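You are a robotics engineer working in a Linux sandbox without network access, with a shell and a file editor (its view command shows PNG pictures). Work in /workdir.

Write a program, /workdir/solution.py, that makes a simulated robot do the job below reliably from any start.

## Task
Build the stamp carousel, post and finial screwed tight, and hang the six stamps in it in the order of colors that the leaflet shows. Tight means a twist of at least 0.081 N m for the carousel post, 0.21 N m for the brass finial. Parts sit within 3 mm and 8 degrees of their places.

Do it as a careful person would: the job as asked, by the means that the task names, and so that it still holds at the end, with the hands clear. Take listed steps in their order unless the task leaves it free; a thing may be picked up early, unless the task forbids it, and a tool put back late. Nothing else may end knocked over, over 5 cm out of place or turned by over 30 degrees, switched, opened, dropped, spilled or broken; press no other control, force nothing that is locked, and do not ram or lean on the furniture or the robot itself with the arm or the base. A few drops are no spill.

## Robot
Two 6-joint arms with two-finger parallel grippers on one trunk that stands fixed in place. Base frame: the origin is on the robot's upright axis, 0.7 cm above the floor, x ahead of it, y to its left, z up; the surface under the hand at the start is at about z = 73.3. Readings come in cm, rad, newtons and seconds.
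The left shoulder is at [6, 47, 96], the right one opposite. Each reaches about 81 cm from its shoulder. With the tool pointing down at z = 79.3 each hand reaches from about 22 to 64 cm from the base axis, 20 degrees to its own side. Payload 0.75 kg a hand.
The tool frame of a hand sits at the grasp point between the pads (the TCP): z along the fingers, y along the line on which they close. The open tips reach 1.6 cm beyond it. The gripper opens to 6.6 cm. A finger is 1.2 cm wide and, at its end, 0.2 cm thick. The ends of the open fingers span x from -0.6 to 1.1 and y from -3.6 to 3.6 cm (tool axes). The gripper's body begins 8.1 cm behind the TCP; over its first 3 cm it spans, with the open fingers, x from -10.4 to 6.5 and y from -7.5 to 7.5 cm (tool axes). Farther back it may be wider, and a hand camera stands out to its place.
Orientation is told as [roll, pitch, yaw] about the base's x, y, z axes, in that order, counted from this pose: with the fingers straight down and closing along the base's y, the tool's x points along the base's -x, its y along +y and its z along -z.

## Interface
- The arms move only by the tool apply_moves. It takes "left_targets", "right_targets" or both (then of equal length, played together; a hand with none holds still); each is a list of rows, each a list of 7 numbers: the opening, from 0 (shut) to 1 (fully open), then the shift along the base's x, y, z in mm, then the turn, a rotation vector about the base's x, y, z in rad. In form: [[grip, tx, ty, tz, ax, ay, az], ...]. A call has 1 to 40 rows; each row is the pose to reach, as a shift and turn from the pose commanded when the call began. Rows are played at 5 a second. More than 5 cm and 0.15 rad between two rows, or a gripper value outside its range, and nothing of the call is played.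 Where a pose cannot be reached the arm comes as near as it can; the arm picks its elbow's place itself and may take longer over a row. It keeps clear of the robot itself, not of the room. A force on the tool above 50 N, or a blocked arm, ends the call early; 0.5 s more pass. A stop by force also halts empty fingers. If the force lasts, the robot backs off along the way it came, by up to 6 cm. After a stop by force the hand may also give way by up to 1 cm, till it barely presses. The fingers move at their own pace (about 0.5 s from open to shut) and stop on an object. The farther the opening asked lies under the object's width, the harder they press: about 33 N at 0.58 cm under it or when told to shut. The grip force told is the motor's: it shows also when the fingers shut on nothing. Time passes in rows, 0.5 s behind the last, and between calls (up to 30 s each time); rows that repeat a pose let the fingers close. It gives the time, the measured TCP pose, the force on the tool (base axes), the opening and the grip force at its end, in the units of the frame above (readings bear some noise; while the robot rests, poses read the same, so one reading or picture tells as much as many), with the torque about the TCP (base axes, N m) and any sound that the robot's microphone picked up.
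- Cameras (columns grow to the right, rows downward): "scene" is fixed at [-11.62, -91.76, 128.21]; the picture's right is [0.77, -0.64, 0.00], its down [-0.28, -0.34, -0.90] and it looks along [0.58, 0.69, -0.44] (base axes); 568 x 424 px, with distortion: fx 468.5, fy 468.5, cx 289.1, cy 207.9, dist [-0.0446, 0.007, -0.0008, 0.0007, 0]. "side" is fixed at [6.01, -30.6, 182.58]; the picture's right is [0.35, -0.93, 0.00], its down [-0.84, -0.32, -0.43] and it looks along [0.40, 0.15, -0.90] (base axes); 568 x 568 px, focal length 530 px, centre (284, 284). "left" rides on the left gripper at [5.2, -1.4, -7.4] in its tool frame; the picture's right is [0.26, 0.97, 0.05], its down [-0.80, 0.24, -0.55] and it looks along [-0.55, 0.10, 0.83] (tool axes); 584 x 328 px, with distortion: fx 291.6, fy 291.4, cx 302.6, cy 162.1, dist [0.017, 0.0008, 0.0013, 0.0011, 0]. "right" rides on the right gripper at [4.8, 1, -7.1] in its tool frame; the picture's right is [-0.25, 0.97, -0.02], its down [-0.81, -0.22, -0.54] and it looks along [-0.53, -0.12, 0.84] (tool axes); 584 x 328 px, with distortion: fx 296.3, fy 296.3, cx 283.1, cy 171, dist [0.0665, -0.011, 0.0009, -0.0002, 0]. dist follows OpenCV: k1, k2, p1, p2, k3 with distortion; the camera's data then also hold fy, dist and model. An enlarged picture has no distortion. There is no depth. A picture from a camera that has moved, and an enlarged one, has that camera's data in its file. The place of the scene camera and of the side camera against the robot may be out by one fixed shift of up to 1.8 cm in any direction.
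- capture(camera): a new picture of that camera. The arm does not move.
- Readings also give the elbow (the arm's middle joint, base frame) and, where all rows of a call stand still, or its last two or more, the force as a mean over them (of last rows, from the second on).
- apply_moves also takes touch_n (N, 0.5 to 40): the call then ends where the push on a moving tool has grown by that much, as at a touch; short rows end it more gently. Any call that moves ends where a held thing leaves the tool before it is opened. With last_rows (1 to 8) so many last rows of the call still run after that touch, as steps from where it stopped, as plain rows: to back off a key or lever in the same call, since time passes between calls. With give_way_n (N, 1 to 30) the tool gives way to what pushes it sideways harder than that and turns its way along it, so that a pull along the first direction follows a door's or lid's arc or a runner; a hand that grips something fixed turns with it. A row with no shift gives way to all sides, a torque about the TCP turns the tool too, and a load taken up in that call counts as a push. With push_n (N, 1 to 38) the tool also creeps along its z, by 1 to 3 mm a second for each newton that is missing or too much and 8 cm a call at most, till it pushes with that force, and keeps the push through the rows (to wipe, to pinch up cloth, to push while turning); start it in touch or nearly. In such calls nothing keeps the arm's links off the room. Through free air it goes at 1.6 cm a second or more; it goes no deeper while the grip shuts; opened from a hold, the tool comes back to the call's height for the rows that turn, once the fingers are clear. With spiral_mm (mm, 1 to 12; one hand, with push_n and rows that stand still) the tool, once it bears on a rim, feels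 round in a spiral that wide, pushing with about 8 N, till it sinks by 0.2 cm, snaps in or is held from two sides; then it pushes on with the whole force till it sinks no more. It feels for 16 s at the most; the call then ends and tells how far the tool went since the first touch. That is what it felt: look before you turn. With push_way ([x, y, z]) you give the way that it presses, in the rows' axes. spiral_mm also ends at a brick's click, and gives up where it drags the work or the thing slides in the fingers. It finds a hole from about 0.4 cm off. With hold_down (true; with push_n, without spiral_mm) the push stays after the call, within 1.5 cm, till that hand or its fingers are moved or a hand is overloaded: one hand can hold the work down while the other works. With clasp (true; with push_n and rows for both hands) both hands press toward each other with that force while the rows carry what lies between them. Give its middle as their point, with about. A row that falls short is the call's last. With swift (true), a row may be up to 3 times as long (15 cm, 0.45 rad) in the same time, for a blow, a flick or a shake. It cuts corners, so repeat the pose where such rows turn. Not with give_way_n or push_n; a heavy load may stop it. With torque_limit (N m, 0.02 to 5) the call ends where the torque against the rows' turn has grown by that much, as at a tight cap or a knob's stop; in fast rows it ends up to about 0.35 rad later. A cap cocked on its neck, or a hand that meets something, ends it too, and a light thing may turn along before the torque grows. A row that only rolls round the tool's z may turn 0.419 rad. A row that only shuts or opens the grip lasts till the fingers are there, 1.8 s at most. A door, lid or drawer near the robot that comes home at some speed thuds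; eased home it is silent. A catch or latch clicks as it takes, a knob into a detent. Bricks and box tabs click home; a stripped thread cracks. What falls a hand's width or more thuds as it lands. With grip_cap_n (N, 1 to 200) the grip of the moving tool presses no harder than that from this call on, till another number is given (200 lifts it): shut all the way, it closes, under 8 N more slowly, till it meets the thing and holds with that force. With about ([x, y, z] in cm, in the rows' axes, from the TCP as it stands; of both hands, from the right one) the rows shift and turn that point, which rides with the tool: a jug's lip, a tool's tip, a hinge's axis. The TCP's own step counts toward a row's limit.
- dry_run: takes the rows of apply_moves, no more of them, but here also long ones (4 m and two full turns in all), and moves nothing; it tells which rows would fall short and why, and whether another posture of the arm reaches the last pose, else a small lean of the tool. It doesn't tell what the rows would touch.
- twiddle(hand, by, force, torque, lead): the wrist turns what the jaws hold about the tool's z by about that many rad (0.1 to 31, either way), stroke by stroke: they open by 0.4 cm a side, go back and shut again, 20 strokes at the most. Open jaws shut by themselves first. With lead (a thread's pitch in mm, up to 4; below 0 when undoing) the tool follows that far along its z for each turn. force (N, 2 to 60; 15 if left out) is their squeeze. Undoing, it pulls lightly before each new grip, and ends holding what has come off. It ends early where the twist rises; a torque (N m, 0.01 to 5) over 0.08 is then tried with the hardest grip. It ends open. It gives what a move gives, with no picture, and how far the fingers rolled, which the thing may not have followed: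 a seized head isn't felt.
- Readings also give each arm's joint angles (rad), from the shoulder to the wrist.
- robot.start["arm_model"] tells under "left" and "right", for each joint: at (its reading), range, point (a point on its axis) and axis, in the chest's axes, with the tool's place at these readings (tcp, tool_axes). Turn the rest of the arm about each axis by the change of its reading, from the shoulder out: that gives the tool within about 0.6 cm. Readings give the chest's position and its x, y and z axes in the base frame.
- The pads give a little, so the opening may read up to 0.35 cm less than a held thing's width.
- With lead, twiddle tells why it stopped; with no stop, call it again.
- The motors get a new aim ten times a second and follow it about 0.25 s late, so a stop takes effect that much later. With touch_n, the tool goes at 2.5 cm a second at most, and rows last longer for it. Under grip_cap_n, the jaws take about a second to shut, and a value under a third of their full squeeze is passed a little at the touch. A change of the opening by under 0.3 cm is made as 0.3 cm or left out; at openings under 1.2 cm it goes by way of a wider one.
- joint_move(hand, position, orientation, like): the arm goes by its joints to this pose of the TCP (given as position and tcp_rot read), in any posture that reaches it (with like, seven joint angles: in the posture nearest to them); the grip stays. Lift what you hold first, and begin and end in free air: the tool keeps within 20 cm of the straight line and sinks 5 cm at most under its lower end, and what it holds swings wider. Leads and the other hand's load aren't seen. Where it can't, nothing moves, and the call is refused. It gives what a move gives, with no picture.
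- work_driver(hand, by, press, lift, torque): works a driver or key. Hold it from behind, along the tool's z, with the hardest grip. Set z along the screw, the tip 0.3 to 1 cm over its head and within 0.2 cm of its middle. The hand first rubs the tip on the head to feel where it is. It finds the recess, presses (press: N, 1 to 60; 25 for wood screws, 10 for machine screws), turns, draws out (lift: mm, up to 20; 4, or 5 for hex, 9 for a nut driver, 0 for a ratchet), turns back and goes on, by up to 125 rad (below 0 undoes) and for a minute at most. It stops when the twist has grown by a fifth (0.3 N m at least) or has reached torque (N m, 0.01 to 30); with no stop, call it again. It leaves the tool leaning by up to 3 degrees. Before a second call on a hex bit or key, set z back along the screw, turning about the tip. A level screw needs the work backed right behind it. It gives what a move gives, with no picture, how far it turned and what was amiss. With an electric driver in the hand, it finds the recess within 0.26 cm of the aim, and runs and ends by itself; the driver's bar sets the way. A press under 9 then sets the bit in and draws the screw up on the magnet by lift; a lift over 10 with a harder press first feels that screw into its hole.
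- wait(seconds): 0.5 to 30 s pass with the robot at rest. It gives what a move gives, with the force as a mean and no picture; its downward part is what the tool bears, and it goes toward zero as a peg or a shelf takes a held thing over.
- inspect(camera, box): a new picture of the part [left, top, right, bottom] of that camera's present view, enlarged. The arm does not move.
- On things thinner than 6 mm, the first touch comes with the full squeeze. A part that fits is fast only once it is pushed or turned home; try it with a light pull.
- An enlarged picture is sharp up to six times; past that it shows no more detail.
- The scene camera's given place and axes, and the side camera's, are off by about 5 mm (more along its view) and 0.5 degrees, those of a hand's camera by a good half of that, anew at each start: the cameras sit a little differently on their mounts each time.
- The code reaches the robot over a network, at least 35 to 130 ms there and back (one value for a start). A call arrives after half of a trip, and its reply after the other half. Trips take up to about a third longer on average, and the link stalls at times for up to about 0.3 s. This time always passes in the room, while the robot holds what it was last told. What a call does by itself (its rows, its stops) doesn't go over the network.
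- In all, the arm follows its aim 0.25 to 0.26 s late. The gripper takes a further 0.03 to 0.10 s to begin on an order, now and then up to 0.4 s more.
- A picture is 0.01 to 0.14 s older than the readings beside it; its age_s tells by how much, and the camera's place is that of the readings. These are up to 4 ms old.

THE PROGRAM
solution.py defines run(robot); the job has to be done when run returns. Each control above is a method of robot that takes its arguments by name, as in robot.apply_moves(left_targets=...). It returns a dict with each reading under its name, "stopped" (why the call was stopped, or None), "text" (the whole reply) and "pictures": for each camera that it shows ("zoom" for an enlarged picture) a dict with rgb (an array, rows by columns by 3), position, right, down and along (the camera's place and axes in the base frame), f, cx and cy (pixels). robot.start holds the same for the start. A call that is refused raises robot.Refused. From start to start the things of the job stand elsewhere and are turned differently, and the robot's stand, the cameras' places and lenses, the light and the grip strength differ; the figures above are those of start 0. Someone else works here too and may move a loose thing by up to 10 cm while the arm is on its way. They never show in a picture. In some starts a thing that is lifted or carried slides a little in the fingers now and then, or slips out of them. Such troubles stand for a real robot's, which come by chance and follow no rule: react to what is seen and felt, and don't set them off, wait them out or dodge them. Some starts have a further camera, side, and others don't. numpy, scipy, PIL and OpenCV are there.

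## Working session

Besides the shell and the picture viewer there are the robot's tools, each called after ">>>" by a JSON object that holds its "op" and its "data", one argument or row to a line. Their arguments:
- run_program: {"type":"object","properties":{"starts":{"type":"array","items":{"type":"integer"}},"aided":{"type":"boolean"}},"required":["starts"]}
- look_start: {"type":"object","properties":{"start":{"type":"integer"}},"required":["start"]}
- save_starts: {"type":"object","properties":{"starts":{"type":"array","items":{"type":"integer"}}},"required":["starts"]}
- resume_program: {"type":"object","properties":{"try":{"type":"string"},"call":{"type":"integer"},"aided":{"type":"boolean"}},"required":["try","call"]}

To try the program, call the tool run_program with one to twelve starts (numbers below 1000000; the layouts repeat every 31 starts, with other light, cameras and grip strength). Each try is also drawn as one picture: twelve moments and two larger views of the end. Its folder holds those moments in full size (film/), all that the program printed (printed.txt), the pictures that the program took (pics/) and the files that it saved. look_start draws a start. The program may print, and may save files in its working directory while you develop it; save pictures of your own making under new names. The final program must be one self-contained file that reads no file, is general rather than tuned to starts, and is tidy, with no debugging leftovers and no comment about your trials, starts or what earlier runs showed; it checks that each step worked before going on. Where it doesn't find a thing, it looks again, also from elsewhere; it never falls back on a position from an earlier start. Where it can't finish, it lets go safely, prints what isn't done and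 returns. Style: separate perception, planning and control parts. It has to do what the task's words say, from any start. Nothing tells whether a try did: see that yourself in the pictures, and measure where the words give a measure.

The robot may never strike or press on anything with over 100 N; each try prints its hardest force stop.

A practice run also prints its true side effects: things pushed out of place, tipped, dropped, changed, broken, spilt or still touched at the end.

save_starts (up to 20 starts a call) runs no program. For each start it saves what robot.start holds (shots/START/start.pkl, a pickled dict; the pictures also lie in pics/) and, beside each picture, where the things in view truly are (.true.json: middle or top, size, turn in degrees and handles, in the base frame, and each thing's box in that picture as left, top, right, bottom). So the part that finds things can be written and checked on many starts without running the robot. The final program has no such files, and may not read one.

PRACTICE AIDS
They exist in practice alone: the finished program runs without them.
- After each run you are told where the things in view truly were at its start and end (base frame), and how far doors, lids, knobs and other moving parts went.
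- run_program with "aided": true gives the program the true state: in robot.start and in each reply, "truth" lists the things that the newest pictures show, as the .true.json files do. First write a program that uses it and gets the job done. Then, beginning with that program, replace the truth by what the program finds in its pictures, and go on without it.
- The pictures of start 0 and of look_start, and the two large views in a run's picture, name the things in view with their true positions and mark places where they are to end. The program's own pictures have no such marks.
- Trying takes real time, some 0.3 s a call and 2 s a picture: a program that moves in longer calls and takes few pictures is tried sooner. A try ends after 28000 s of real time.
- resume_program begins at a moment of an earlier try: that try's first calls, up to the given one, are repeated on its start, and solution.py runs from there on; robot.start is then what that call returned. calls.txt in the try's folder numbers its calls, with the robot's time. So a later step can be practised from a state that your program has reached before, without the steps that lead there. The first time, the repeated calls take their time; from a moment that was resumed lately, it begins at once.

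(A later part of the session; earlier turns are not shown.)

```bash
cd /workdir/dev && cat src/35_scene.py src/40_plan.py
```

```text
# ======================================================================================
# Perception: finding the parts on the table
# ======================================================================================

class Search:
    """Seeks shapes on the table by how well their outlines run along edges in several pictures."""

    CORNER, STEP, TILE, TILES = np.array([10.0, -75.0]), 0.3, 32, (8, 14)

    def __init__(self, views, table, known):
        self.views, self.table, self.known = views, table, list(known)
        self.fields = [self._edge_field(view) for view in views]
        cells = np.moveaxis(np.indices(np.array(self.TILES) * self.TILE), 0, 2)
        self.grid = np.dstack([self.CORNER + self.STEP * cells, np.full(cells.shape[:2], table)])

    @staticmethod
    def _edge_field(view):
        """Each pixel's edge as a vector of twice its angle, of length 1 for a clear edge; and a weight."""
        image = view.softened(2.0)
        dx, dy = cv2.Sobel(image, -1, 1, 0, scale=1 / 8), cv2.Sobel(image, -1, 0, 1, scale=1 / 8)
        xx, xy, yy = (cv2.GaussianBlur(np.sum(product, axis=2), (0, 0), 0.8) for product in (dx * dx, dx * dy, dy * dy))
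        power = xx + yy + 6.0 ** 2
        return np.dstack([yy - xx, -2 * xy, power]) / power[..., None]

    def _open_fields(self):
        """The edge fields without the fingers and the things that are known."""
        fields = []
        for view, field in zip(self.views, self.fields):
            pixels = np.dstack(np.meshgrid(*(np.arange(1.5, size, 4) for size in view.size)))
            clear = in_sight(view, view.eye + 80 * view.rays(pixels.reshape(-1, 2)), self.known)
            clear = cv2.erode(clear.reshape(pixels.shape[:2]).astype(np.float32), np.ones((3, 3)))
            fields.append(field * cv2.resize(clear, tuple(view.size))[..., None])
        return fields

    def spots_like(self, template, count):
        """The points of the table where a thing, posed about the origin, best matches the pictures."""
        sums, fields = np.zeros(self.grid.shape[:2] + (2,), np.float32), self._open_fields()
        for i, j in np.ndindex(self.TILES):
            tile = np.s_[i * self.TILE:(i + 1) * self.TILE, j * self.TILE:(j + 1) * self.TILE]
            middle = self.grid[tile].mean(axis=(0, 1))
            thing, shifts = template.at(shifted(template.pose, middle)), (self.grid[tile] - middle).reshape(-1, 3)
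            for view, field in zip(self.views, fields):
                if view.shows(thing.middle, -5) and norm(middle - view.eye) < 62:
                    points, along, outline = edge_points(view, thing, 30)
                    (x, y), values = along[outline].T, sample(field, view.project(points[outline, None] + shifts))
                    match = (x * x - y * y) @ values[..., 0] + 2 * x * y @ values[..., 1]
                    sums[tile] += np.column_stack([match, values[..., 2].sum(axis=0)]).reshape(self.TILE, -1, 2) / len(x)
        scores = sums[..., 0] / (sums[..., 1] + 0.8)
        return [self.grid[i, j] for i, j in peaks(scores, 6, count) if scores[i, j] > 0.15]

    def flats(self, height):
        """The pictures laid on a level plane, and where on it they show anything."""
        return map(np.array, zip(*[laid_flat(view, self.grid + height * UP, self.known) for view in self.views]))

    def dark_spots(self, height, count):
        """The points of the table over which, at a height, there is something large, round and dark."""
        images, masks = self.flats(height)
        image = np.where(masks.any(axis=0)[..., None], masked_median(images, masks), np.float32(90))
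        return [self.grid[i, j] for i, j in peaks(dark_rounds(image, 4.4 / self.STEP, 7.8 / self.STEP), 20, count)]

    def flat_ground(self, foot):
        """Points of the green table and of the wooden boards, and how far all round each the ground is flat."""
        images, masks = self.flats(0.0)
        logs = np.log(np.array([cv2.GaussianBlur(image, (0, 0), 1.0) for image in images]) + 5)
        greenness, warmth = logs[..., 1] - logs[..., 0], logs[..., 0] - logs[..., 2]
        away = self.grid - foot.level(0)
        mostly_table = (abs(away[..., 0] - 14) < 22) & (abs(away[..., 1]) < 48)
        for camera in {id(view.errors) for view in self.views}:
            own = np.array([id(view.errors) == camera for view in self.views])
            if np.any(masks[own] & mostly_table):
                greenness[own] -= np.percentile(greenness[own][masks[own] & mostly_table], 75)
                warmth[own] -= np.percentile(warmth[own][masks[own] & mostly_table], 25)
        unseen = distance_transform_edt(~masks.any(axis=0), return_indices=True)
        spots, rooms = self.grid.copy(), np.zeros(self.grid.shape[:2])
        for height, looks in ((0.0, (abs(greenness) < 0.11) & (abs(warmth) < 0.16)), (BOARD_THICKNESS, warmth > 0.33)):
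            ground = (np.sum(masks * np.where(looks, 1.0, -0.9), axis=0) > 0)[tuple(unseen[1])] & (unseen[0] < 10)
            ground[norm(away) < foot.shape.radius * foot.scale + 1.5] = height == 0
            ground = np.pad(cv2.medianBlur(ground.astype(np.uint8), 5), 1)
            room = cv2.distanceTransform(ground, cv2.DIST_L2, 5)[1:-1, 1:-1] * self.STEP
            spots[room > rooms, 2] = self.table + height
            rooms = np.maximum(rooms, room)
        return spots[::4, ::4].reshape(-1, 3), rooms[::4, ::4].ravel()

    def best_fit(self, thing, spot, poses, spread):
        """The best fit of a thing that has one of some poses about a spot."""
        fits = [Fit(thing.at(shifted(pose, spot)), self.views, spread, self.known, count=70).solve((1.0,))
                for pose in poses]
        fits = [fit.solve((0.5, 0.15, 0.05)) for fit in sorted(fits, key=lambda fit: -fit.evidence)[:2]]
        return max(fits, key=lambda fit: fit.evidence)

    def accept(self, fits, count, least):
        """The things of the best fits that are good enough and do not overlap; they count as known from now on."""
        found = []
        for fit in sorted(fits, key=lambda fit: -fit.evidence):
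            if len(found) < count and fit.evidence > least and not any(map(fit.thing.overlaps, self.known)):
                found.append(fit.thing)
                self.known.append(fit.thing)
        return found


def yawed(pose, count, period=2 * np.pi):
    return [upright(np.zeros(3), k * period / count) @ pose for k in range(count)]


def lying(scale, kind):
    """The pose of a thing that lies on its side over the origin."""
    height, radius, tilt = {"stamp": (KNOB_MIDDLE, 1.25, 1.52), "post": (6.0, 0.9, np.pi / 2),
                            "finial": (0.9, 1.38, np.pi / 2)}[kind]
    pose = make_pose(axes=rotation([tilt, 0, 0]))
    return shifted(pose, scale * (radius * UP - height * pose[:3, 2]))


def knob_colour(stamp, views, others):
    points = stamp.points(box((-0.4, 0.4), (-0.4, 0.4), (KNOB_MIDDLE - 0.4, KNOB_MIDDLE + 0.4)))
    return np.median(np.vstack([sample(view.rgb, view.project(points))[in_sight(view, points, others)]
                                for view in views]), axis=0)


def freedom(level=0.0, height=0.0, tilt=0.0, yaw=0.0, size=0.0):
    """The spread of a fit."""
    return np.array([level, level, height, tilt, tilt, yaw, size])


def straightened(thing):
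    return thing.at(turned(thing.pose, turn_onto(thing.pose[:3, 2], UP), thing.middle))


class Scene:
    """What is known of the table and of the things that are not in a hand. `mounted` things make up the carousel."""

    def __init__(self, leaflet):
        self.things, self.mounted = {"leaflet": leaflet}, ["foot"]
        self.table, self.scale = leaflet.skin[:, 2].min(), None
        self.spots = self.room = None

    def others(self, *names):
        return [thing for name, thing in self.things.items() if name not in names]

    def obstacles(self, *without):
        return np.vstack([thing.skin for thing in self.others(*without)])

    def put(self, thing):
        """Notes a thing's pose. What is mounted moves as one, but a screwed part may run along its thread."""
        if thing.name in self.mounted and thing.name in self.things:
            motion = thing.pose @ inverse(self.things[thing.name].pose)
            motion[2, 3] *= thing.name not in SCREWS
            for name in self.mounted:
                self.things[name] = self.things[name].at(motion @ self.things[name].pose)
        self.things[thing.name] = thing
        return thing

    def take(self, name):
        """Takes a thing out of the scene."""
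        self.mounted = [other for other in self.mounted if other != name]
        return self.things.pop(name)

    def mount(self, name):
        """Makes a thing a part of the carousel."""
        thing = straightened(self.things[name])
        if name in PARTS:
            foot = self.things["foot"]
            self.put(foot.at(shifted(foot.pose, (thing.middle - foot.middle) * [1, 1, 0])))
        self.things[name] = thing
        self.mounted.append(name)

    def measure(self, name, views, spread):
        """Fits a thing afresh near where it is thought to be."""
        fit = refit(self.things[name], views, spread, self.others(name))
        if not fit.convincing:
            raise Trouble(f"{fit.thing} is not where it was seen")
        return self.put(fit.thing)

    def measure_carousel(self, views, level):
        if "disc" in self.mounted:
            return self.measure("disc", views, freedom(level, 0.5 * level, yaw=0.2 * level))
        return self.measure("foot", views, freedom(level, 0.3 * level))

    def seat(self, number):
        """The pose of a stamp that hangs in a seat of the disc, with its y axis outward. Seats count clockwise."""
        disc = self.things["disc"]
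        angle = -number * np.pi / 3
        return upright(disc.points(SEAT_RADIUS * heading(angle) + (PLATE_TOP - KNOB_UNDERSIDE) * UP),
                       azimuth(disc.pose[:3, 0]) + angle - np.pi / 2)

    def seat_for(self, stamp, number):
        """That one of a seat's two poses which is nearer to a stamp's."""
        seat = self.seat(number)
        return turned(seat, np.pi * UP * (seat[:3, 0] @ stamp.pose[:3, 0] < 0))

    def sits_well(self, name, number):
        stamp = self.things[name]
        seated = stamp.at(self.seat_for(stamp, number))
        offset = stamp.level(KNOB_UNDERSIDE) - seated.level(KNOB_UNDERSIDE)
        return (norm(offset[:2]) < 0.2 and abs(offset[2]) < 0.25
                and norm(rotation_vector(stamp.pose @ inverse(seated.pose))) < np.radians(5.5))

    def survey(self, views, held=()):
        """Finds the carousel and all loose things anew. Returns the names of those that the pictures don't show."""
        loose = [name for name in PARTS + COLOURS if name not in [*self.mounted, *held]]
        self.things = {thing.name: thing for thing in self.others(*loose)}
        if not self._find_carousel(Search(views, self.table, [self.things["leaflet"]])):
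            return ["foot"]
        search = Search(views, self.table, self.others())
        if "disc" in loose:
            self._find_disc(search)
        self._find_stamps(search, [name for name in loose if name in COLOURS])
        if "post" in loose:
            self._find_post(search)
        if "finial" in loose:
            self._find_finial(search)
        self.spots, self.room = search.flat_ground(self.things["foot"])
        return [name for name in loose if name not in self.things]

    def _find_carousel(self, search):
        if self.scale is None:
            thing, poses, spread = Thing("foot"), [np.eye(4)], freedom(0.8, 0.6, size=0.05)
        else:
            thing = self.things["disc" if "disc" in self.mounted else "foot"]
            pose = make_pose((thing.pose[2, 3] - self.table) * UP, thing.pose)
            poses, spread = [turned(pose, yaw * UP) for yaw in (-0.3, 0, 0.3)], freedom(0.8, 0.2, yaw=0.1)
        spots = search.dark_spots(poses[0][2, 3] + 0.6, 3)
        for found in search.accept([search.best_fit(thing, spot, poses, spread) for spot in spots], 1, 0.58):
            self.scale = self.put(found).scale
            self.table = self.things["foot"].pose[2, 3]
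            return True
        return False

    def _find_disc(self, search):
        poses, spread = yawed(make_pose(0.4 * UP), 4, np.pi / 3), freedom(0.8, 0.4, 0.04, 0.15)
        fits = [search.best_fit(Thing("disc", self.scale), spot, poses, spread) for spot in search.dark_spots(0.7, 3)]
        for disc in search.accept(fits, 1, 0.45):
            self.put(disc)

    def _find_stamps(self, search, colours):
        stamp, fits = Thing(COLOURS[0], self.scale), []
        for poses, spread in ((yawed(np.eye(4), 4, np.pi), freedom(0.3, 0.4, yaw=0.35)),
                              (yawed(lying(self.scale, "stamp"), 12), freedom(0.4, 0.3, 0.03, 0.25))):
            knob = Thing("knob", self.scale, make_pose(stamp.at(poses[0]).level(KNOB_MIDDLE)
                                                       + (0.3 - KNOB_MIDDLE * self.scale) * UP))
            fits += [search.best_fit(stamp, spot + 0.3 * UP, poses, spread)
                     for spot in search.spots_like(knob, len(colours) + 2)]
        found = search.accept(fits, len(colours), 0.36)
        if found:
            seen = [knob_colour(own, search.views, [other for other in search.known if other is not own])
                    for own in found]
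            for name, own in zip(name_colours(seen, colours), found):
                self.put(Thing(name, self.scale, own.pose))

    def _find_post(self, search):
        post = Thing("post", self.scale, make_pose(0.4 * UP))
        fits = [search.best_fit(post, spot, [post.pose], freedom(0.3, 0.4)) for spot in search.spots_like(post, 3)]
        for found in search.accept(fits, 1, 0.38):
            self.put(found)

    def _find_finial(self, search):
        finial = Thing("finial", self.scale, make_pose(0.4 * UP))
        fits = [search.best_fit(finial, spot, [finial.pose], freedom(0.3, 0.4, 0.25))
                for spot in search.spots_like(finial, 3)]
        for found in search.accept(fits, 1, 0.42):
            self.put(found if lean(found.pose) > 0.25 else straightened(found))


# ======================================================================================
# Planning: free ways for an arm
# ======================================================================================

def hand_points(kinematics, posture, opening=FULL_OPENING):
    """Points all over a hand and its forearm, for the other arm to keep away from."""
    corners = np.vstack([hand_solid(opening).corners, HAND_CAMERA.corners]).reshape(-1, 4, 3)
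    pairs = (corners[:, None] + corners[:, :, None]).reshape(-1, 3) / 2
    forearm = np.linspace(*kinematics.elbow_and_wrist(posture), 10)[:, None] + box(*[(-2, 2)] * 3)
    return np.vstack([place(kinematics.forward(posture), np.unique(pairs, axis=0)), forearm.reshape(-1, 3)])


class Planner:
    """Clearances and routes for one arm with its fingers at one opening; `load` is posed in the tool frame."""

    MARGIN = 2.5
    STAND_FRONT, STAND_TOP = 14.0, 86.0

    def __init__(self, kinematics, obstacles, floor, opening=FULL_OPENING, load=None):
        self.kinematics, self.obstacles, self.floor, self.load = kinematics, obstacles, floor, load
        self.solids = (hand_solid(round(opening, 1)), HAND_CAMERA)
        self.corners = np.vstack([solid.corners for solid in self.solids] + ([load.skin] if load else []))

    def clearance(self, posture):
        pose = self.kinematics.forward(posture)
        corners = place(pose, self.corners)
        gaps = [6.0, (corners[:, 2] + (self.corners[:, 2] > 0)).min() - self.floor,
                np.maximum(corners[:, 0] - self.STAND_FRONT, corners[:, 2] - self.STAND_TOP).min()]
        if len(self.obstacles):
            elbow, wrist = self.kinematics.elbow_and_wrist(posture)
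            shares = np.clip((self.obstacles - elbow) @ (wrist - elbow) / self.kinematics.forearm ** 2, 0, 1)
            gaps.append(norm(self.obstacles - elbow - shares[:, None] * (wrist - elbow)).min() - 4.0)
            near = place(inverse(pose), self.obstacles)
            near = near[((near > self.corners.min(axis=0) - 4) & (near < self.corners.max(axis=0) + 4)).all(axis=1)]
            if len(near):
                gaps += [solid.distance(near).min() for solid in self.solids]
                if self.load:
                    gaps.append(self.load.shape.solid.distance(self.load.own(near)).min())
        return min(gaps)

    def allows(self, posture, margin):
        return self.kinematics.slack(posture) > 0 and self.clearance(posture) > margin

    def route(self, start, goal):
        """The shortest of some arched ways between two postures that is free; None if none is."""
        ends = [min(self.clearance(posture) - 0.15, self.MARGIN) for posture in (start, goal)]
        ways = [self._chain([start, *rise, *fall[::-1], goal])
                for rise in self._exits(start) for fall in self._exits(goal)]
        for way in sorted(ways, key=len):
            tools = self.kinematics.forward(way)[:, :3, 3]
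            needed = np.minimum(ends[0] + 0.2 * norm(tools - tools[0]), ends[1] + 0.2 * norm(tools - tools[-1]))
            order = np.argsort(np.arange(len(way)) % 7, kind="stable")
            if all(self.clearance(way[k]) >= min(needed[k], self.MARGIN) for k in order):
                return way[1:]
        return None

    def _exits(self, posture):
        """Ways to leave a posture: directly, upward, backward, or drawn in toward the shoulder."""
        pose = self.kinematics.forward(posture)
        back, inward = -pose[:3, 2], unit((self.kinematics.shoulder - pose[:3, 3]) * [1, 1, 0])
        exits = [[]]
        for shifts in ([4 * UP], [9 * UP], [15 * UP], [22 * UP], [8 * UP + 8 * inward], [7 * back, 7 * back + 12 * UP],
                       [6 * UP, 8 * UP + 16 * inward], [12 * UP, 18 * UP + 14 * inward]):
            postures = self.kinematics.solve(np.array([shifted(pose, shift) for shift in shifts]))
            if self.kinematics.slack(postures).min() > -0.05:
                exits.append(list(postures))
        return exits

    def _chain(self, postures):
        chain = [postures[0]]
        for a, b in zip(postures, postures[1:]):
            chain += list(np.linspace(a, b, 2 + int(norm((b - a) * [50, 50, 35, 20, 20, 10]) / 1.5))[1:])
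        return np.array(chain)
```

```bash
cd /workdir/dev && cat src/42_viewpoints.py src/44_transfers.py src/50_arm.py
```

```text
# ======================================================================================
# Planning: where to look from
# ======================================================================================

def polar_posture(arm, inward, radius, tilt):
    """A posture high over the table, swung `inward` degrees toward the other arm."""
    yaw = -OUTWARD[arm.side] * np.radians(inward)
    return arm.kinematics.solve(make_pose(arm.kinematics.shoulder + radius * heading(yaw) + 8 * UP,
                                          tool_axes(yaw, tilt)))


def rest_posture(arm):
    return polar_posture(arm, -5, 26, 0.1)


def survey_postures(arm, attempt):
    """Postures from which the camera sees the arm's side of the table; other ones for each attempt."""
    swing, pull = ((0, 0), (11, -4), (-9, -7))[attempt % 3]
    return ([polar_posture(arm, inward + swing, 30 - pull, -0.2) for inward in (-2, 26, 54)]
            + [polar_posture(arm, inward + swing, 46 + pull, -0.25) for inward in (60, 40, 20, 0)])


def leaflet_postures(arm, spot, count, attempt=0):
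    """Postures, as unlike each other as can be, from which the camera looks at a spot; in a short order."""
    dice = np.random.default_rng(attempt)
    eyes = dice.uniform([22, -8, 100], [44, 35, 120], (2000, 3)) * [1, OUTWARD[arm.side], 1]
    along = unit(spot + dice.uniform(-4, 4, eyes.shape) - eyes)
    right = unit(np.cross(UP, along))
    cameras = np.tile(np.eye(4), (len(eyes), 1, 1))
    cameras[:, :3, 3] = eyes
    cameras[:, :3, :3] = (np.dstack([right, np.cross(along, right), along])
                          @ axis_turns(2, dice.uniform(-1.6, 1.6, len(eyes))) @ rotation([-0.12, 0, 0]))
    tools = cameras @ inverse(arm.mount)
    postures = arm.kinematics.solve(tools)
    lowest = (tools[:, 2, :3] @ hand_solid(FULL_OPENING).corners.T).min(axis=1) + tools[:, 2, 3]
    postures = postures[(arm.kinematics.slack(postures) > 0.05) & (postures[:, 4] > 0.3)
                        & (lowest > arm.kinematics.shoulder[2]) & (tools[:, 0, 3] < min(spot[0] - 14, 50))]
    chosen = [rest_posture(arm)]
    for _ in range(count):
        gaps = norm((postures[:, None] - np.array(chosen)) * [2, 1, 1, 1, 1, 1]).min(axis=1)
        chosen.append(postures[gaps.argmax()])
    for k in range(1, count):
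        chosen[k:] = sorted(chosen[k:], key=lambda posture, last=chosen[k - 1]: norm(posture - last))
    return chosen[1:]


# ======================================================================================
# Planning: grasps, places to put things down, and the carousel's site
# ======================================================================================

Grip = collections.namedtuple("Grip", "height depth width most_tilt swing")
GRIPS = {"post": Grip(7.3, 0.5, 1.8, 135, 0.3), "disc": Grip(1.2, 0.6, 2.6, 45, 0.3),
         "finial": Grip(0.95, 0.65, 2.76, 135, 0.06), "stamp": Grip(KNOB_MIDDLE, 0.75, 2.5, 135, 0.3)}
TIPS, PAD_MIDDLE, FINGER_ROOM, HOVER = 1.6, 0.38, 1.5, 6.0

Screw = collections.namedtuple("Screw", "first_tips tips off_axis turns grip_force tight")
SCREWS = {"post": Screw(8.5, 6.5, 0.0, 4.25, 22, 0.081), "finial": Screw(0.3, 0.3, 0.12, 5.4, 15, 0.21)}


def opening_for(thing):
    return 1.6 * thing.scale if thing.kind == "foot" else GRIPS[thing.kind].width * thing.scale + FINGER_ROOM


def hooks_of(foot, way):
    """Tool poses in the foot's frame with the fingertips behind its boss, to draw it along a way."""
    poses = []
    for tilt, swerve, (roll, edge) in itertools.product(np.radians(np.arange(-22.5, 46, 11.25)), (0, -0.25, 0.25),
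                                                        ((0, 0.9), (np.pi, -0.15))):
        tips = [1.35 * foot.scale + 0.7 * np.tan(max(tilt + 0.3, 0)), 0, 1.6 * foot.scale + 0.15]
        poses.append(upright(np.zeros(3), azimuth(-way @ foot.pose[:3, :3]) + swerve)
                     @ make_pose(tips, tool_axes(0, tilt, roll)) @ make_pose([-edge, 0, -TIPS]))
    return np.array(poses)


def grasps_of(thing, shallow=False):
    """Tool poses in the thing's frame: the fingers close across its axis and are tilted against it by any angle."""
    grip, poses = GRIPS[thing.kind], []
    depth = 0.4 if shallow else grip.depth
    for tilt in np.radians(np.arange(-grip.most_tilt, grip.most_tilt + 1, 11.25)):
        height = grip.height * thing.scale + max(0, depth * np.cos(tilt) + 0.45 * abs(np.sin(tilt)) - grip.depth)
        pad = [PAD_MIDDLE, 0, TIPS - depth]
        if tilt == 0 and thing.kind in SCREWS:
            height, pad = SCREWS[thing.kind].first_tips * thing.scale, [SCREWS[thing.kind].off_axis, 0, TIPS]
        poses += yawed(make_pose(height * UP, tool_axes(0, tilt)) @ inverse(make_pose(pad)), 48 if shallow else 24)
    return np.array(poses)


def backed(pose, distance):
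    """A tool pose drawn back along the fingers."""
    return pose @ make_pose(-distance * UP)


def pointing_down(kinematics, point, roll):
    """The pose of the tool that points straight down at a point with the wrist rolled by this much."""
    posture = kinematics.solve(make_pose(point, tool_axes(0)))
    return kinematics.forward(np.r_[posture[:5], roll * kinematics.mirror])


def effort(kinematics, postures):
    """How awkward postures are; infinite where they are no good."""
    slack = kinematics.slack(postures)
    return np.where(slack > 0, 0.15 / (abs(slack) + 0.08) + 0.3 * postures[..., 3] ** 2 + 0.04 * postures[..., 5] ** 2,
                    np.inf)


def poor_view(arm, grasps):
    """The cost of grasps in which the camera sees a thing end on, so that its top hides the rest."""
    return 4 * np.maximum(0, 0.4 - np.arccos(grasps[:, 2, :3] @ unit(arm.mount[:3, 3])))


class Berth:
    """A pose of a thing, and what it costs each arm to take it there or to bring it there with each grasp.

    The thing comes and goes by `shifts`. Costs are hopeful until they have been checked against the obstacles.
    """

    def __init__(self, transfer, pose, shifts, fee=0.0):
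        self.transfer, self.pose = transfer, pose
        self.floor = min(transfer.thing.at(pose).skin[:, 2].min(), transfer.scene.table + 0.7)
        tools = pose @ transfer.grasps
        ways = np.array([tools, backed(tools, HOVER / 2), backed(tools, HOVER)]
                        + [make_pose(shift) @ tools for shift in shifts])
        self.postures = np.array([arm.kinematics.solve(ways) for arm in transfer.arms])
        lowest = (tools[:, 2, :3] @ hand_solid(transfer.opening).corners.T).min(axis=1) + tools[:, 2, 3]
        self.costs = np.array([effort(arm.kinematics, own).max(axis=0) + poor_view(arm, transfer.grasps)
                               for arm, own in zip(transfer.arms, self.postures)])
        self.costs += np.where(lowest > self.floor + 0.1, fee + 1.5 * (1 + tools[:, 2, 2]), np.inf)
        self.checked = np.zeros(self.costs.shape, bool)

    def check(self, choice):
        """Adds the cost of a tight squeeze for one arm and grasp. Returns whether that had been done before."""
        if self.checked[choice]:
            return True
        transfer, (arm, grasp) = self.transfer, choice
        kinematics, gaps = transfer.arms[arm].kinematics, []
        for posture in self.postures[arm, :, grasp]:
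            apart = norm(transfer.carousel - place(kinematics.forward(posture), TIPS * UP)) > 3.0
            obstacles = np.vstack([transfer.loose, transfer.carousel[apart]])
            gaps.append(Planner(kinematics, obstacles, self.floor, transfer.opening).clearance(posture))
            if gaps[-1] < 0.3:
                break
        self.costs[choice] += 2 * max(0, 1.4 - min(gaps)) ** 2 if min(gaps) >= 0.3 else np.inf
        self.checked[choice] = True
        return False


Hop = collections.namedtuple("Hop", "cost name side grasp goal final")
NO_HOP = Hop(np.inf, None, None, None, None, False)


class Transfer:
    """Plans how a thing gets to a goal: with which arm and grasp, and whether it is put down for a new grip."""

    LIFT = [5 * UP]
    REGRASP_FEE = 2.0

    def __init__(self, scene, arms, thing, grasps=None, ignored=()):
        self.scene, self.arms, self.thing = scene, arms, thing
        self.grasps = grasps_of(thing) if grasps is None else grasps
        self.opening = round(opening_for(thing), 1)
        self.loose = scene.obstacles(thing.name, *scene.mounted, *ignored)
        self.carousel = np.vstack([np.zeros((0, 3))]
                                  + [scene.things[name].skin for name in scene.mounted if name != thing.name])

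    def first_hop(self, poses, shifts):
        """The first hop of the cheapest way to one of these poses; it may be one that takes another thing aside."""
        hop = self._cheapest(poses, shifts)
        neighbours = sorted(self.scene.others(self.thing.name, "leaflet", *self.scene.mounted),
                            key=lambda other: norm(other.middle - self.thing.middle))[:3]
        for blockers in [*itertools.combinations(neighbours, 1), *itertools.combinations(neighbours, 2)]:
            if hop.cost < np.inf:
                break
            freed = Transfer(self.scene, self.arms, self.thing, ignored=[other.name for other in blockers])
            wanted = freed._cheapest(poses, shifts)
            if wanted.cost < np.inf:
                aside = Transfer(self.scene, self.arms, blockers[0])
                hand = place(self.thing.pose @ wanted.grasp, hand_solid(self.opening).corners)
                hop = aside._direct([Berth(aside, blockers[0].pose, self.LIFT)], aside._parks(aside._rest(), hand))
        if hop.cost == np.inf:
            hop = Transfer(self.scene, self.arms, self.thing, grasps_of(self.thing, True))._cheapest(poses, shifts)
        if hop.cost == np.inf:
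            raise Trouble(f"there is no way to take {self.thing} to its place")
        return hop

    def best_grasp(self, shifts):
        """The hop for taking hold of the thing where it is."""
        hop = self._direct([], [Berth(self, self.thing.pose, shifts)])
        if hop.cost == np.inf:
            raise Trouble(f"there is no way to take hold of {self.thing}")
        return hop

    def parking_pose(self):
        """Where to put down the thing that is in the hand, well away from the carousel."""
        shunned = self.scene.things["foot"].points(lathe((14, 0))[0])
        for rest in [np.eye(4)] + ([lying(self.thing.scale, self.thing.kind)] if self.thing.kind != "disc" else []):
            hop = self._direct([], self._parks(rest, shunned))
            if hop.cost < np.inf:
                return hop.goal
        raise Trouble(f"there is no place to put {self.thing} down")

    def _rest(self):
        return lying(self.thing.scale, self.thing.kind) if lean(self.thing.pose) > 1 else np.eye(4)

    def _cheapest(self, poses, shifts):
        straight = (self.grasps[:, 2, 2] < -0.999) | (self.thing.kind not in SCREWS)
        goals = [Berth(self, pose, shifts, np.where(straight, 0, np.inf)) for pose in poses]
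        start = Berth(self, self.thing.pose, self.LIFT)
        hop = self._direct([start], goals)
        if hop.cost > self.REGRASP_FEE + 2:
            standing = self._parks(np.eye(4))
            hop = min(hop, self._by_way_of(start, standing, goals), key=lambda own: own.cost)
            if hop.cost == np.inf and lean(self.thing.pose) > 1:
                hop = min(self._direct([start], standing), self._by_way_of(start, self._parks(self._rest()), standing),
                          key=lambda own: own.cost)
        return hop._replace(final=any(hop.goal is pose for pose in poses))

    def _parks(self, rest, shunned=np.zeros((0, 3))):
        """Berths on flat ground, well away from everything else."""
        scene, radius = self.scene, norm(self.thing.at(rest).skin[:, :2]).max()
        spots, rooms = scene.spots[scene.room > radius + 1.5], scene.room[scene.room > radius + 1.5]
        gaps = cKDTree(np.vstack([self.loose, self.carousel, shunned])[:, :2]).query(spots[:, :2])[0] - radius
        reaches = np.min([norm((spots - arm.kinematics.shoulder)[:, :2]) for arm in self.arms], axis=0)
        borders = ConvexHull(scene.spots[scene.room > 4, :2]).equations
        inland = 4 - (spots[:, :2] @ borders[:, :2].T + borders[:, 2]).max(axis=1)
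        fees = (0.005 * (norm(spots - self.thing.middle) + norm(spots - scene.things["foot"].middle))
                + 0.1 * np.maximum(0, 7 - gaps) + 0.1 * np.maximum(0, 6 - rooms) + 0.1 * np.maximum(0, 13 - inland)
                + 0.02 * np.maximum(0, abs(reaches - 42) - 8) + np.where(gaps < 2, np.inf, 0))
        parks = []
        while len(parks) < 100 and np.isfinite(fees).any():
            best = fees.argmin()
            parks += [Berth(self, shifted(pose, spots[best]), self.LIFT, fees[best]) for pose in yawed(rest, 8)]
            fees[norm(spots - spots[best]) < 7] = np.inf
        return parks

    def _hop(self, cost, choice, berth):
        return Hop(cost, self.thing.name, self.arms[choice[0]].side, self.grasps[choice[1]], berth.pose, False)

    def _direct(self, starts, goals):
        while goals:
            costs = np.array([goal.costs for goal in goals]) + sum(start.costs for start in starts)
            number, *choice = np.unravel_index(costs.argmin(), costs.shape)
            if costs.min() == np.inf:
                break
            if all(berth.check(tuple(choice)) for berth in [*starts, goals[number]]):
                return self._hop(costs.min(), choice, goals[number])
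        return NO_HOP

    def _by_way_of(self, start, parks, goals):
        while parks:
            middle, ends = np.array([park.costs for park in parks]), np.array([goal.costs for goal in goals])
            there, onward = middle + start.costs, middle + ends.min(axis=0)
            costs = there.min(axis=(1, 2)) + onward.min(axis=(1, 2)) + self.REGRASP_FEE
            best = costs.argmin()
            if costs[best] == np.inf:
                break
            first, second = (np.unravel_index(own[best].argmin(), start.costs.shape) for own in (there, onward))
            goal = min(goals, key=lambda berth, choice=second: berth.costs[choice])
            if start.check(first) and goal.check(second) and parks[best].check(first) and parks[best].check(second):
                return self._hop(costs[best], first, parks[best])
        return NO_HOP


def building_site(scene, arms):
    """Where the foot is to stand: one arm must reach it from straight above, and the stamps must get to it.

    The foot is slid there, so the way has to be over bare table.
    """
    foot, here = scene.things["foot"], scene.things["foot"].level(0)
    radius = foot.shape.radius * foot.scale

    def nearest(point):
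        return min((arm.kinematics for arm in arms), key=lambda own: norm(own.shoulder - point))

    builder = nearest(scene.things["post"].middle)
    hanger = nearest(np.mean([scene.things[name].middle for name in COLOURS], axis=0))
    bare = scene.room * (scene.spots[:, 2] < scene.table + BOARD_THICKNESS / 2)
    things, spots = cKDTree(scene.obstacles("foot")[:, :2]), cKDTree(scene.spots[:, :2])
    sites = np.vstack([here, scene.spots[bare > radius + 1.0]])
    tools = np.array([pointing_down(builder, site + (16.5 * foot.scale + HOVER + 0.5) * UP, 0.0) for site in sites])
    costs = (effort(builder, builder.solve(tools)) + 0.01 * norm(sites - here) + 0.8 * (norm(sites - here) > 0)
             + 0.02 * np.maximum(0, norm((sites - builder.shoulder)[:, :2]) - 47) ** 2
             + 0.015 * np.maximum(0, norm((sites - hanger.shoulder)[:, :2]) - 56) ** 2
             + 0.04 * np.maximum(0, radius + 8 - things.query(sites[:, :2])[0]) ** 2
             + 0.1 * np.maximum(0, radius + 5 - bare[spots.query(sites[:, :2])[1]]) ** 2)
    for site in sites[np.argsort(costs)[:np.isfinite(costs).sum()]]:
        way = np.linspace(here, site, 20)[:, :2]
        room = np.minimum(bare[spots.query(way)[1]] + 0.5, things.query(way)[0] - 0.5)
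        if room.min() >= min(radius + 0.5, room[0] - 0.3):
            return site
    raise Trouble("there is no free place for the carousel within reach")


def all_round(point):
    """Upright poses at a point, for a thing whose turn about its axis is free."""
    return [shifted(pose, point) for pose in yawed(np.eye(4), 12)]


# ======================================================================================
# Control: one arm
# ======================================================================================

class Link:
    """The line to the robot; keeps the newest readings."""

    def __init__(self, robot):
        self.robot = robot
        self.readings = robot.start

    def call(self, name, **arguments):
        try:
            reply = getattr(self.robot, name)(**arguments)
        except self.robot.Refused as refusal:
            raise Trouble(f"{name} was refused: {refusal}") from refusal
        if "clock" in reply:
            self.readings = reply
        return reply


class Arm:
    """Moves one arm in true coordinates, allowing for the sag and the friction of its joints.

    `aim` is what the motors were last told; `lead` is how far each joint's aim is into its band of friction.
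    """

    SAG = np.array([0, 18.5, 9, 45, 20, 0]) / 1000          # rad for each unit of gravity's torque
    BAND = np.array([2.8, 6.5, 3, 2, 3, 3.2]) / 1000        # rad by which a moving joint trails
    LOADED_BAND = np.array([0, 9.5, 6, 9, 6, 0]) / 1000     # more of that for each unit of torque
    SOFTNESS = np.array([6, 7.1, 4, 18, 9, 50]) / 1000      # rad by which a joint gives way to 1 N m
    MAX_ROWS = 40

    def __init__(self, link, side):
        start = link.readings
        self.link, self.side = link, side
        self.kinematics = Kinematics(start["arm_model"][side], np.round(start["chest position"], 1))
        self.errors = ArmErrors(self.kinematics)
        at = np.array(start["arm_model"][side]["at"])[Kinematics.JOINTS]
        self.mount = inverse(self.kinematics.forward(at)) @ stated_pose(start["pictures"][side])
        self.grip = 1.0
        self.lead = np.zeros(6)
        self.aim = self.posture + self._give(self.posture)[0]
        self.free_moves = 0

    def read(self, name):
        return np.array(self.link.readings[f"{self.side}_{name}"])

    @property
    def motors(self):
        return self.read("joint angles")[Kinematics.JOINTS]

    @property
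    def opening(self):
        return float(self.read("gripper_width"))

    @property
    def pose(self):
        axes = Rotation.from_euler("xyz", self.read("tcp_rot")).as_matrix() @ tool_axes(0.0)
        true, read = self.kinematics.forward(np.array([self.motors + self.errors.joints, self.motors]))
        return true @ inverse(read) @ make_pose(self.read("position"), axes)

    @property
    def posture(self):
        return self.kinematics.solve(self.pose)

    @property
    def target(self):
        """The posture that the arm would now have if it touched nothing."""
        posture = self.aim + self.errors.joints - self.lead
        return posture - self._give(posture)[0]

    def _give(self, posture):
        """Each joint's sag and its band of friction in a posture."""
        postures = posture + 1e-5 * np.eye(7, 6)
        (elbow, wrist), tool = self.kinematics.elbow_and_wrist(postures), self.kinematics.forward(postures)
        energy = (0.3 * elbow[:, 2] + 0.7 * wrist[:, 2]) / 30 + 0.15 * tool[:, 2, 2] - 0.015 * tool[:, 2, 0]
        torque = (energy[:6] - energy[6]) / 1e-5
        return self.SAG * torque, self.BAND + self.LOADED_BAND * abs(torque)

    def _strain(self):
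        """How far each joint's aim is ahead of the middle of its band, going by the motors' torques."""
        jacobian = self.kinematics.jacobian(self.posture, -UP * self.kinematics.hand)
        torques = np.r_[self.read("ft_force") / 100, self.read("moment")] @ jacobian
        return 0.3 * self._give(self.posture)[1] * np.eye(6)[1] - self.SOFTNESS * torques

    def pause(self):
        self.link.call("wait", seconds=0.5)

    def look(self):
        """A picture, taken once the arm has come to rest."""
        self.pause()
        return self._view(self.link.call("capture", camera=self.side)["pictures"][self.side])

    def _view(self, picture):
        return View(picture, self.errors, self.motors, self.mount, self.opening)

    def _send(self, aims, **options):
        """Plays joint aims as rows. Returns why the robot ended them early, or None."""
        for first in range(0, len(aims), self.MAX_ROWS):
            chunk = aims[first:first + self.MAX_ROWS]
            start = self.kinematics.forward(self.aim)
            rows = [[self.grip, *(goal - start)[:3, 3] * 10, *rotation_vector(goal @ inverse(start))]
                    for goal in self.kinematics.forward(chunk)]
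            reply = self.link.call("apply_moves", **{f"{self.side}_targets": np.array(rows).tolist()}, **options)
            reason = reply["stopped"] or next((key for key in reply if "out of reach" in key), None)
            if reason:
                sag, band = self._give(self.posture)
                self.aim = self.posture - self.errors.joints + sag + self._strain()
                self.lead, self.free_moves = np.clip(self._strain(), -band, band), 0
                return reason
            for aim in chunk:
                band = self._give(aim)[1]
                self.aim, self.lead = aim, np.clip(self.lead + aim - self.aim, -band, band)
        return None

    def play(self, postures, **options):
        """Runs through postures, a row for each. Returns why the robot ended early, or None."""
        before, lead, aims = self.target, self.lead, [self.aim]
        for posture in postures:
            sag, band = self._give(posture)
            lead = lead + np.clip(abs(posture - before) / 0.002, 0, 1) * (band * np.sign(posture - before) - lead)
            aim, before = posture + sag + lead - self.errors.joints, posture
            a, b = self.kinematics.forward([aims[-1], aim])
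            count = int(max(norm((b - a)[:3, 3]) / 4.7, norm(rotation_vector(inverse(a) @ b)) / 0.14)) + 1
            aims += list(np.linspace(aims[-1], aim, count + 1)[1:])
        return self._send(aims[1:], **options)

    def sweep(self, postures, pace=1.0, touching=False, **options):
        """Runs through a dense chain of postures, easing in and out. Returns why it ended early, or None."""
        chain = np.vstack([self.target, postures])
        poses = self.kinematics.forward(chain)
        turns = norm(rotation_vector(poses[1:, :3, :3] @ np.swapaxes(poses[:-1, :3, :3], 1, 2)))
        steps = np.max([norm(np.diff(poses[:, :3, 3], axis=0)) / 3.0, turns / 0.115,
                        abs(np.diff(chain, axis=0)).max(axis=1) / 0.18], axis=0) / pace
        way = np.r_[0, np.cumsum(steps + 1e-9)]
        count = int(np.ceil(way[-1])) + 2
        speeds = np.minimum(1, np.minimum(np.arange(count) + 1, np.arange(count, 0, -1)) / 3)
        stations = way[-1] * np.cumsum(speeds) / speeds.sum()
        reason = self.play(np.column_stack([np.interp(stations, way, joint) for joint in chain.T]), **options)
        if not reason and not touching:
            self.free_moves += 1
            self.aim = self.aim + (self.posture - self.target) / min(self.free_moves, 8)
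        return reason

    def glide(self, goal, pace=0.5, **options):
        """Moves the tool straight to a pose. Returns why it ended early, or None."""
        poses = between(self.kinematics.forward(self.target), goal, np.linspace(0, 1, 13)[1:])
        return self.sweep(self.kinematics.solve(poses), pace, **options)

    def settle(self, goal, point=np.zeros(3), level=0.11, height=0.25, angle=0.017):
        """Corrects, with as few joints as will do, until a point of the tool frame is this near to its goal."""
        limits = np.array([level, level, height, angle, angle, 2 * angle])
        for _ in range(8):
            pose, posture = self.pose, self.posture
            error = np.r_[place(goal, point) - place(pose, point), rotation_vector(goal @ inverse(pose))] / limits
            if max(norm(error[:2]), abs(error[2]), norm(error[3:5]), abs(error[5])) < 1:
                return True
            for joints in ([0, 0, 0, 1, 1, 1], [1, 0, 1, 1, 1, 1], [1] * 6):
                jacobian = self.kinematics.jacobian(posture, point) / limits[:, None] * joints
                step = np.linalg.solve(jacobian.T @ jacobian + 100 * np.eye(6), jacobian.T @ error)
                if norm(error - jacobian @ step) < 0.85:
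                    break
            slack = self._give(posture)[1] * np.sign(step) - self.lead
            step = 0.85 * step + 0.85 * slack * np.clip(abs(step) / 0.004, 0, 1)
            if self._send(np.linspace(self.aim, self.aim + step, 4 + int(abs(step).sum() / 0.1))[1:]):
                break
        return False

    def roll(self, angle, step=0.4, **options):
        """Turns the tool about its own axis alone. Returns why it ended early, or None."""
        goal = self.aim + np.eye(6)[5] * angle * self.kinematics.mirror
        return self._send(np.linspace(self.aim, goal, 2 + int(abs(angle) / step))[1:], **options)

    def bear(self, force):
        """Leans straight down on what the tool touches, with about this many newtons; 0 eases off."""
        band = self._give(self.posture)[1]
        wanted = -force * self.SOFTNESS * self.kinematics.jacobian(self.posture, np.zeros(3))[2] / 100
        wanted[1] += np.sign(force) * band[1]
        self.lead[1:3] = np.clip(self._strain(), -band, band)[1:3]
        return self._send(np.linspace(self.aim, self.aim + (wanted - self._strain()) * [0, 1, 1, 0, 0, 0], 5)[1:])

    def twist(self, count=1):
        """The mean of some readings of the torque against a clockwise roll."""
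        moments = [self.read("moment")]
        for _ in range(count - 1):
            self.pause()
            moments.append(self.read("moment"))
        return -np.mean(moments, axis=0) @ self.pose[:3, 2]

    def set_grip(self, opening, **options):
        """Asks for an opening in cm; the arm stands still."""
        self.grip = float(np.clip(opening / FULL_OPENING, 0, 1))
        return self._send([self.aim] * 3, **options)
```

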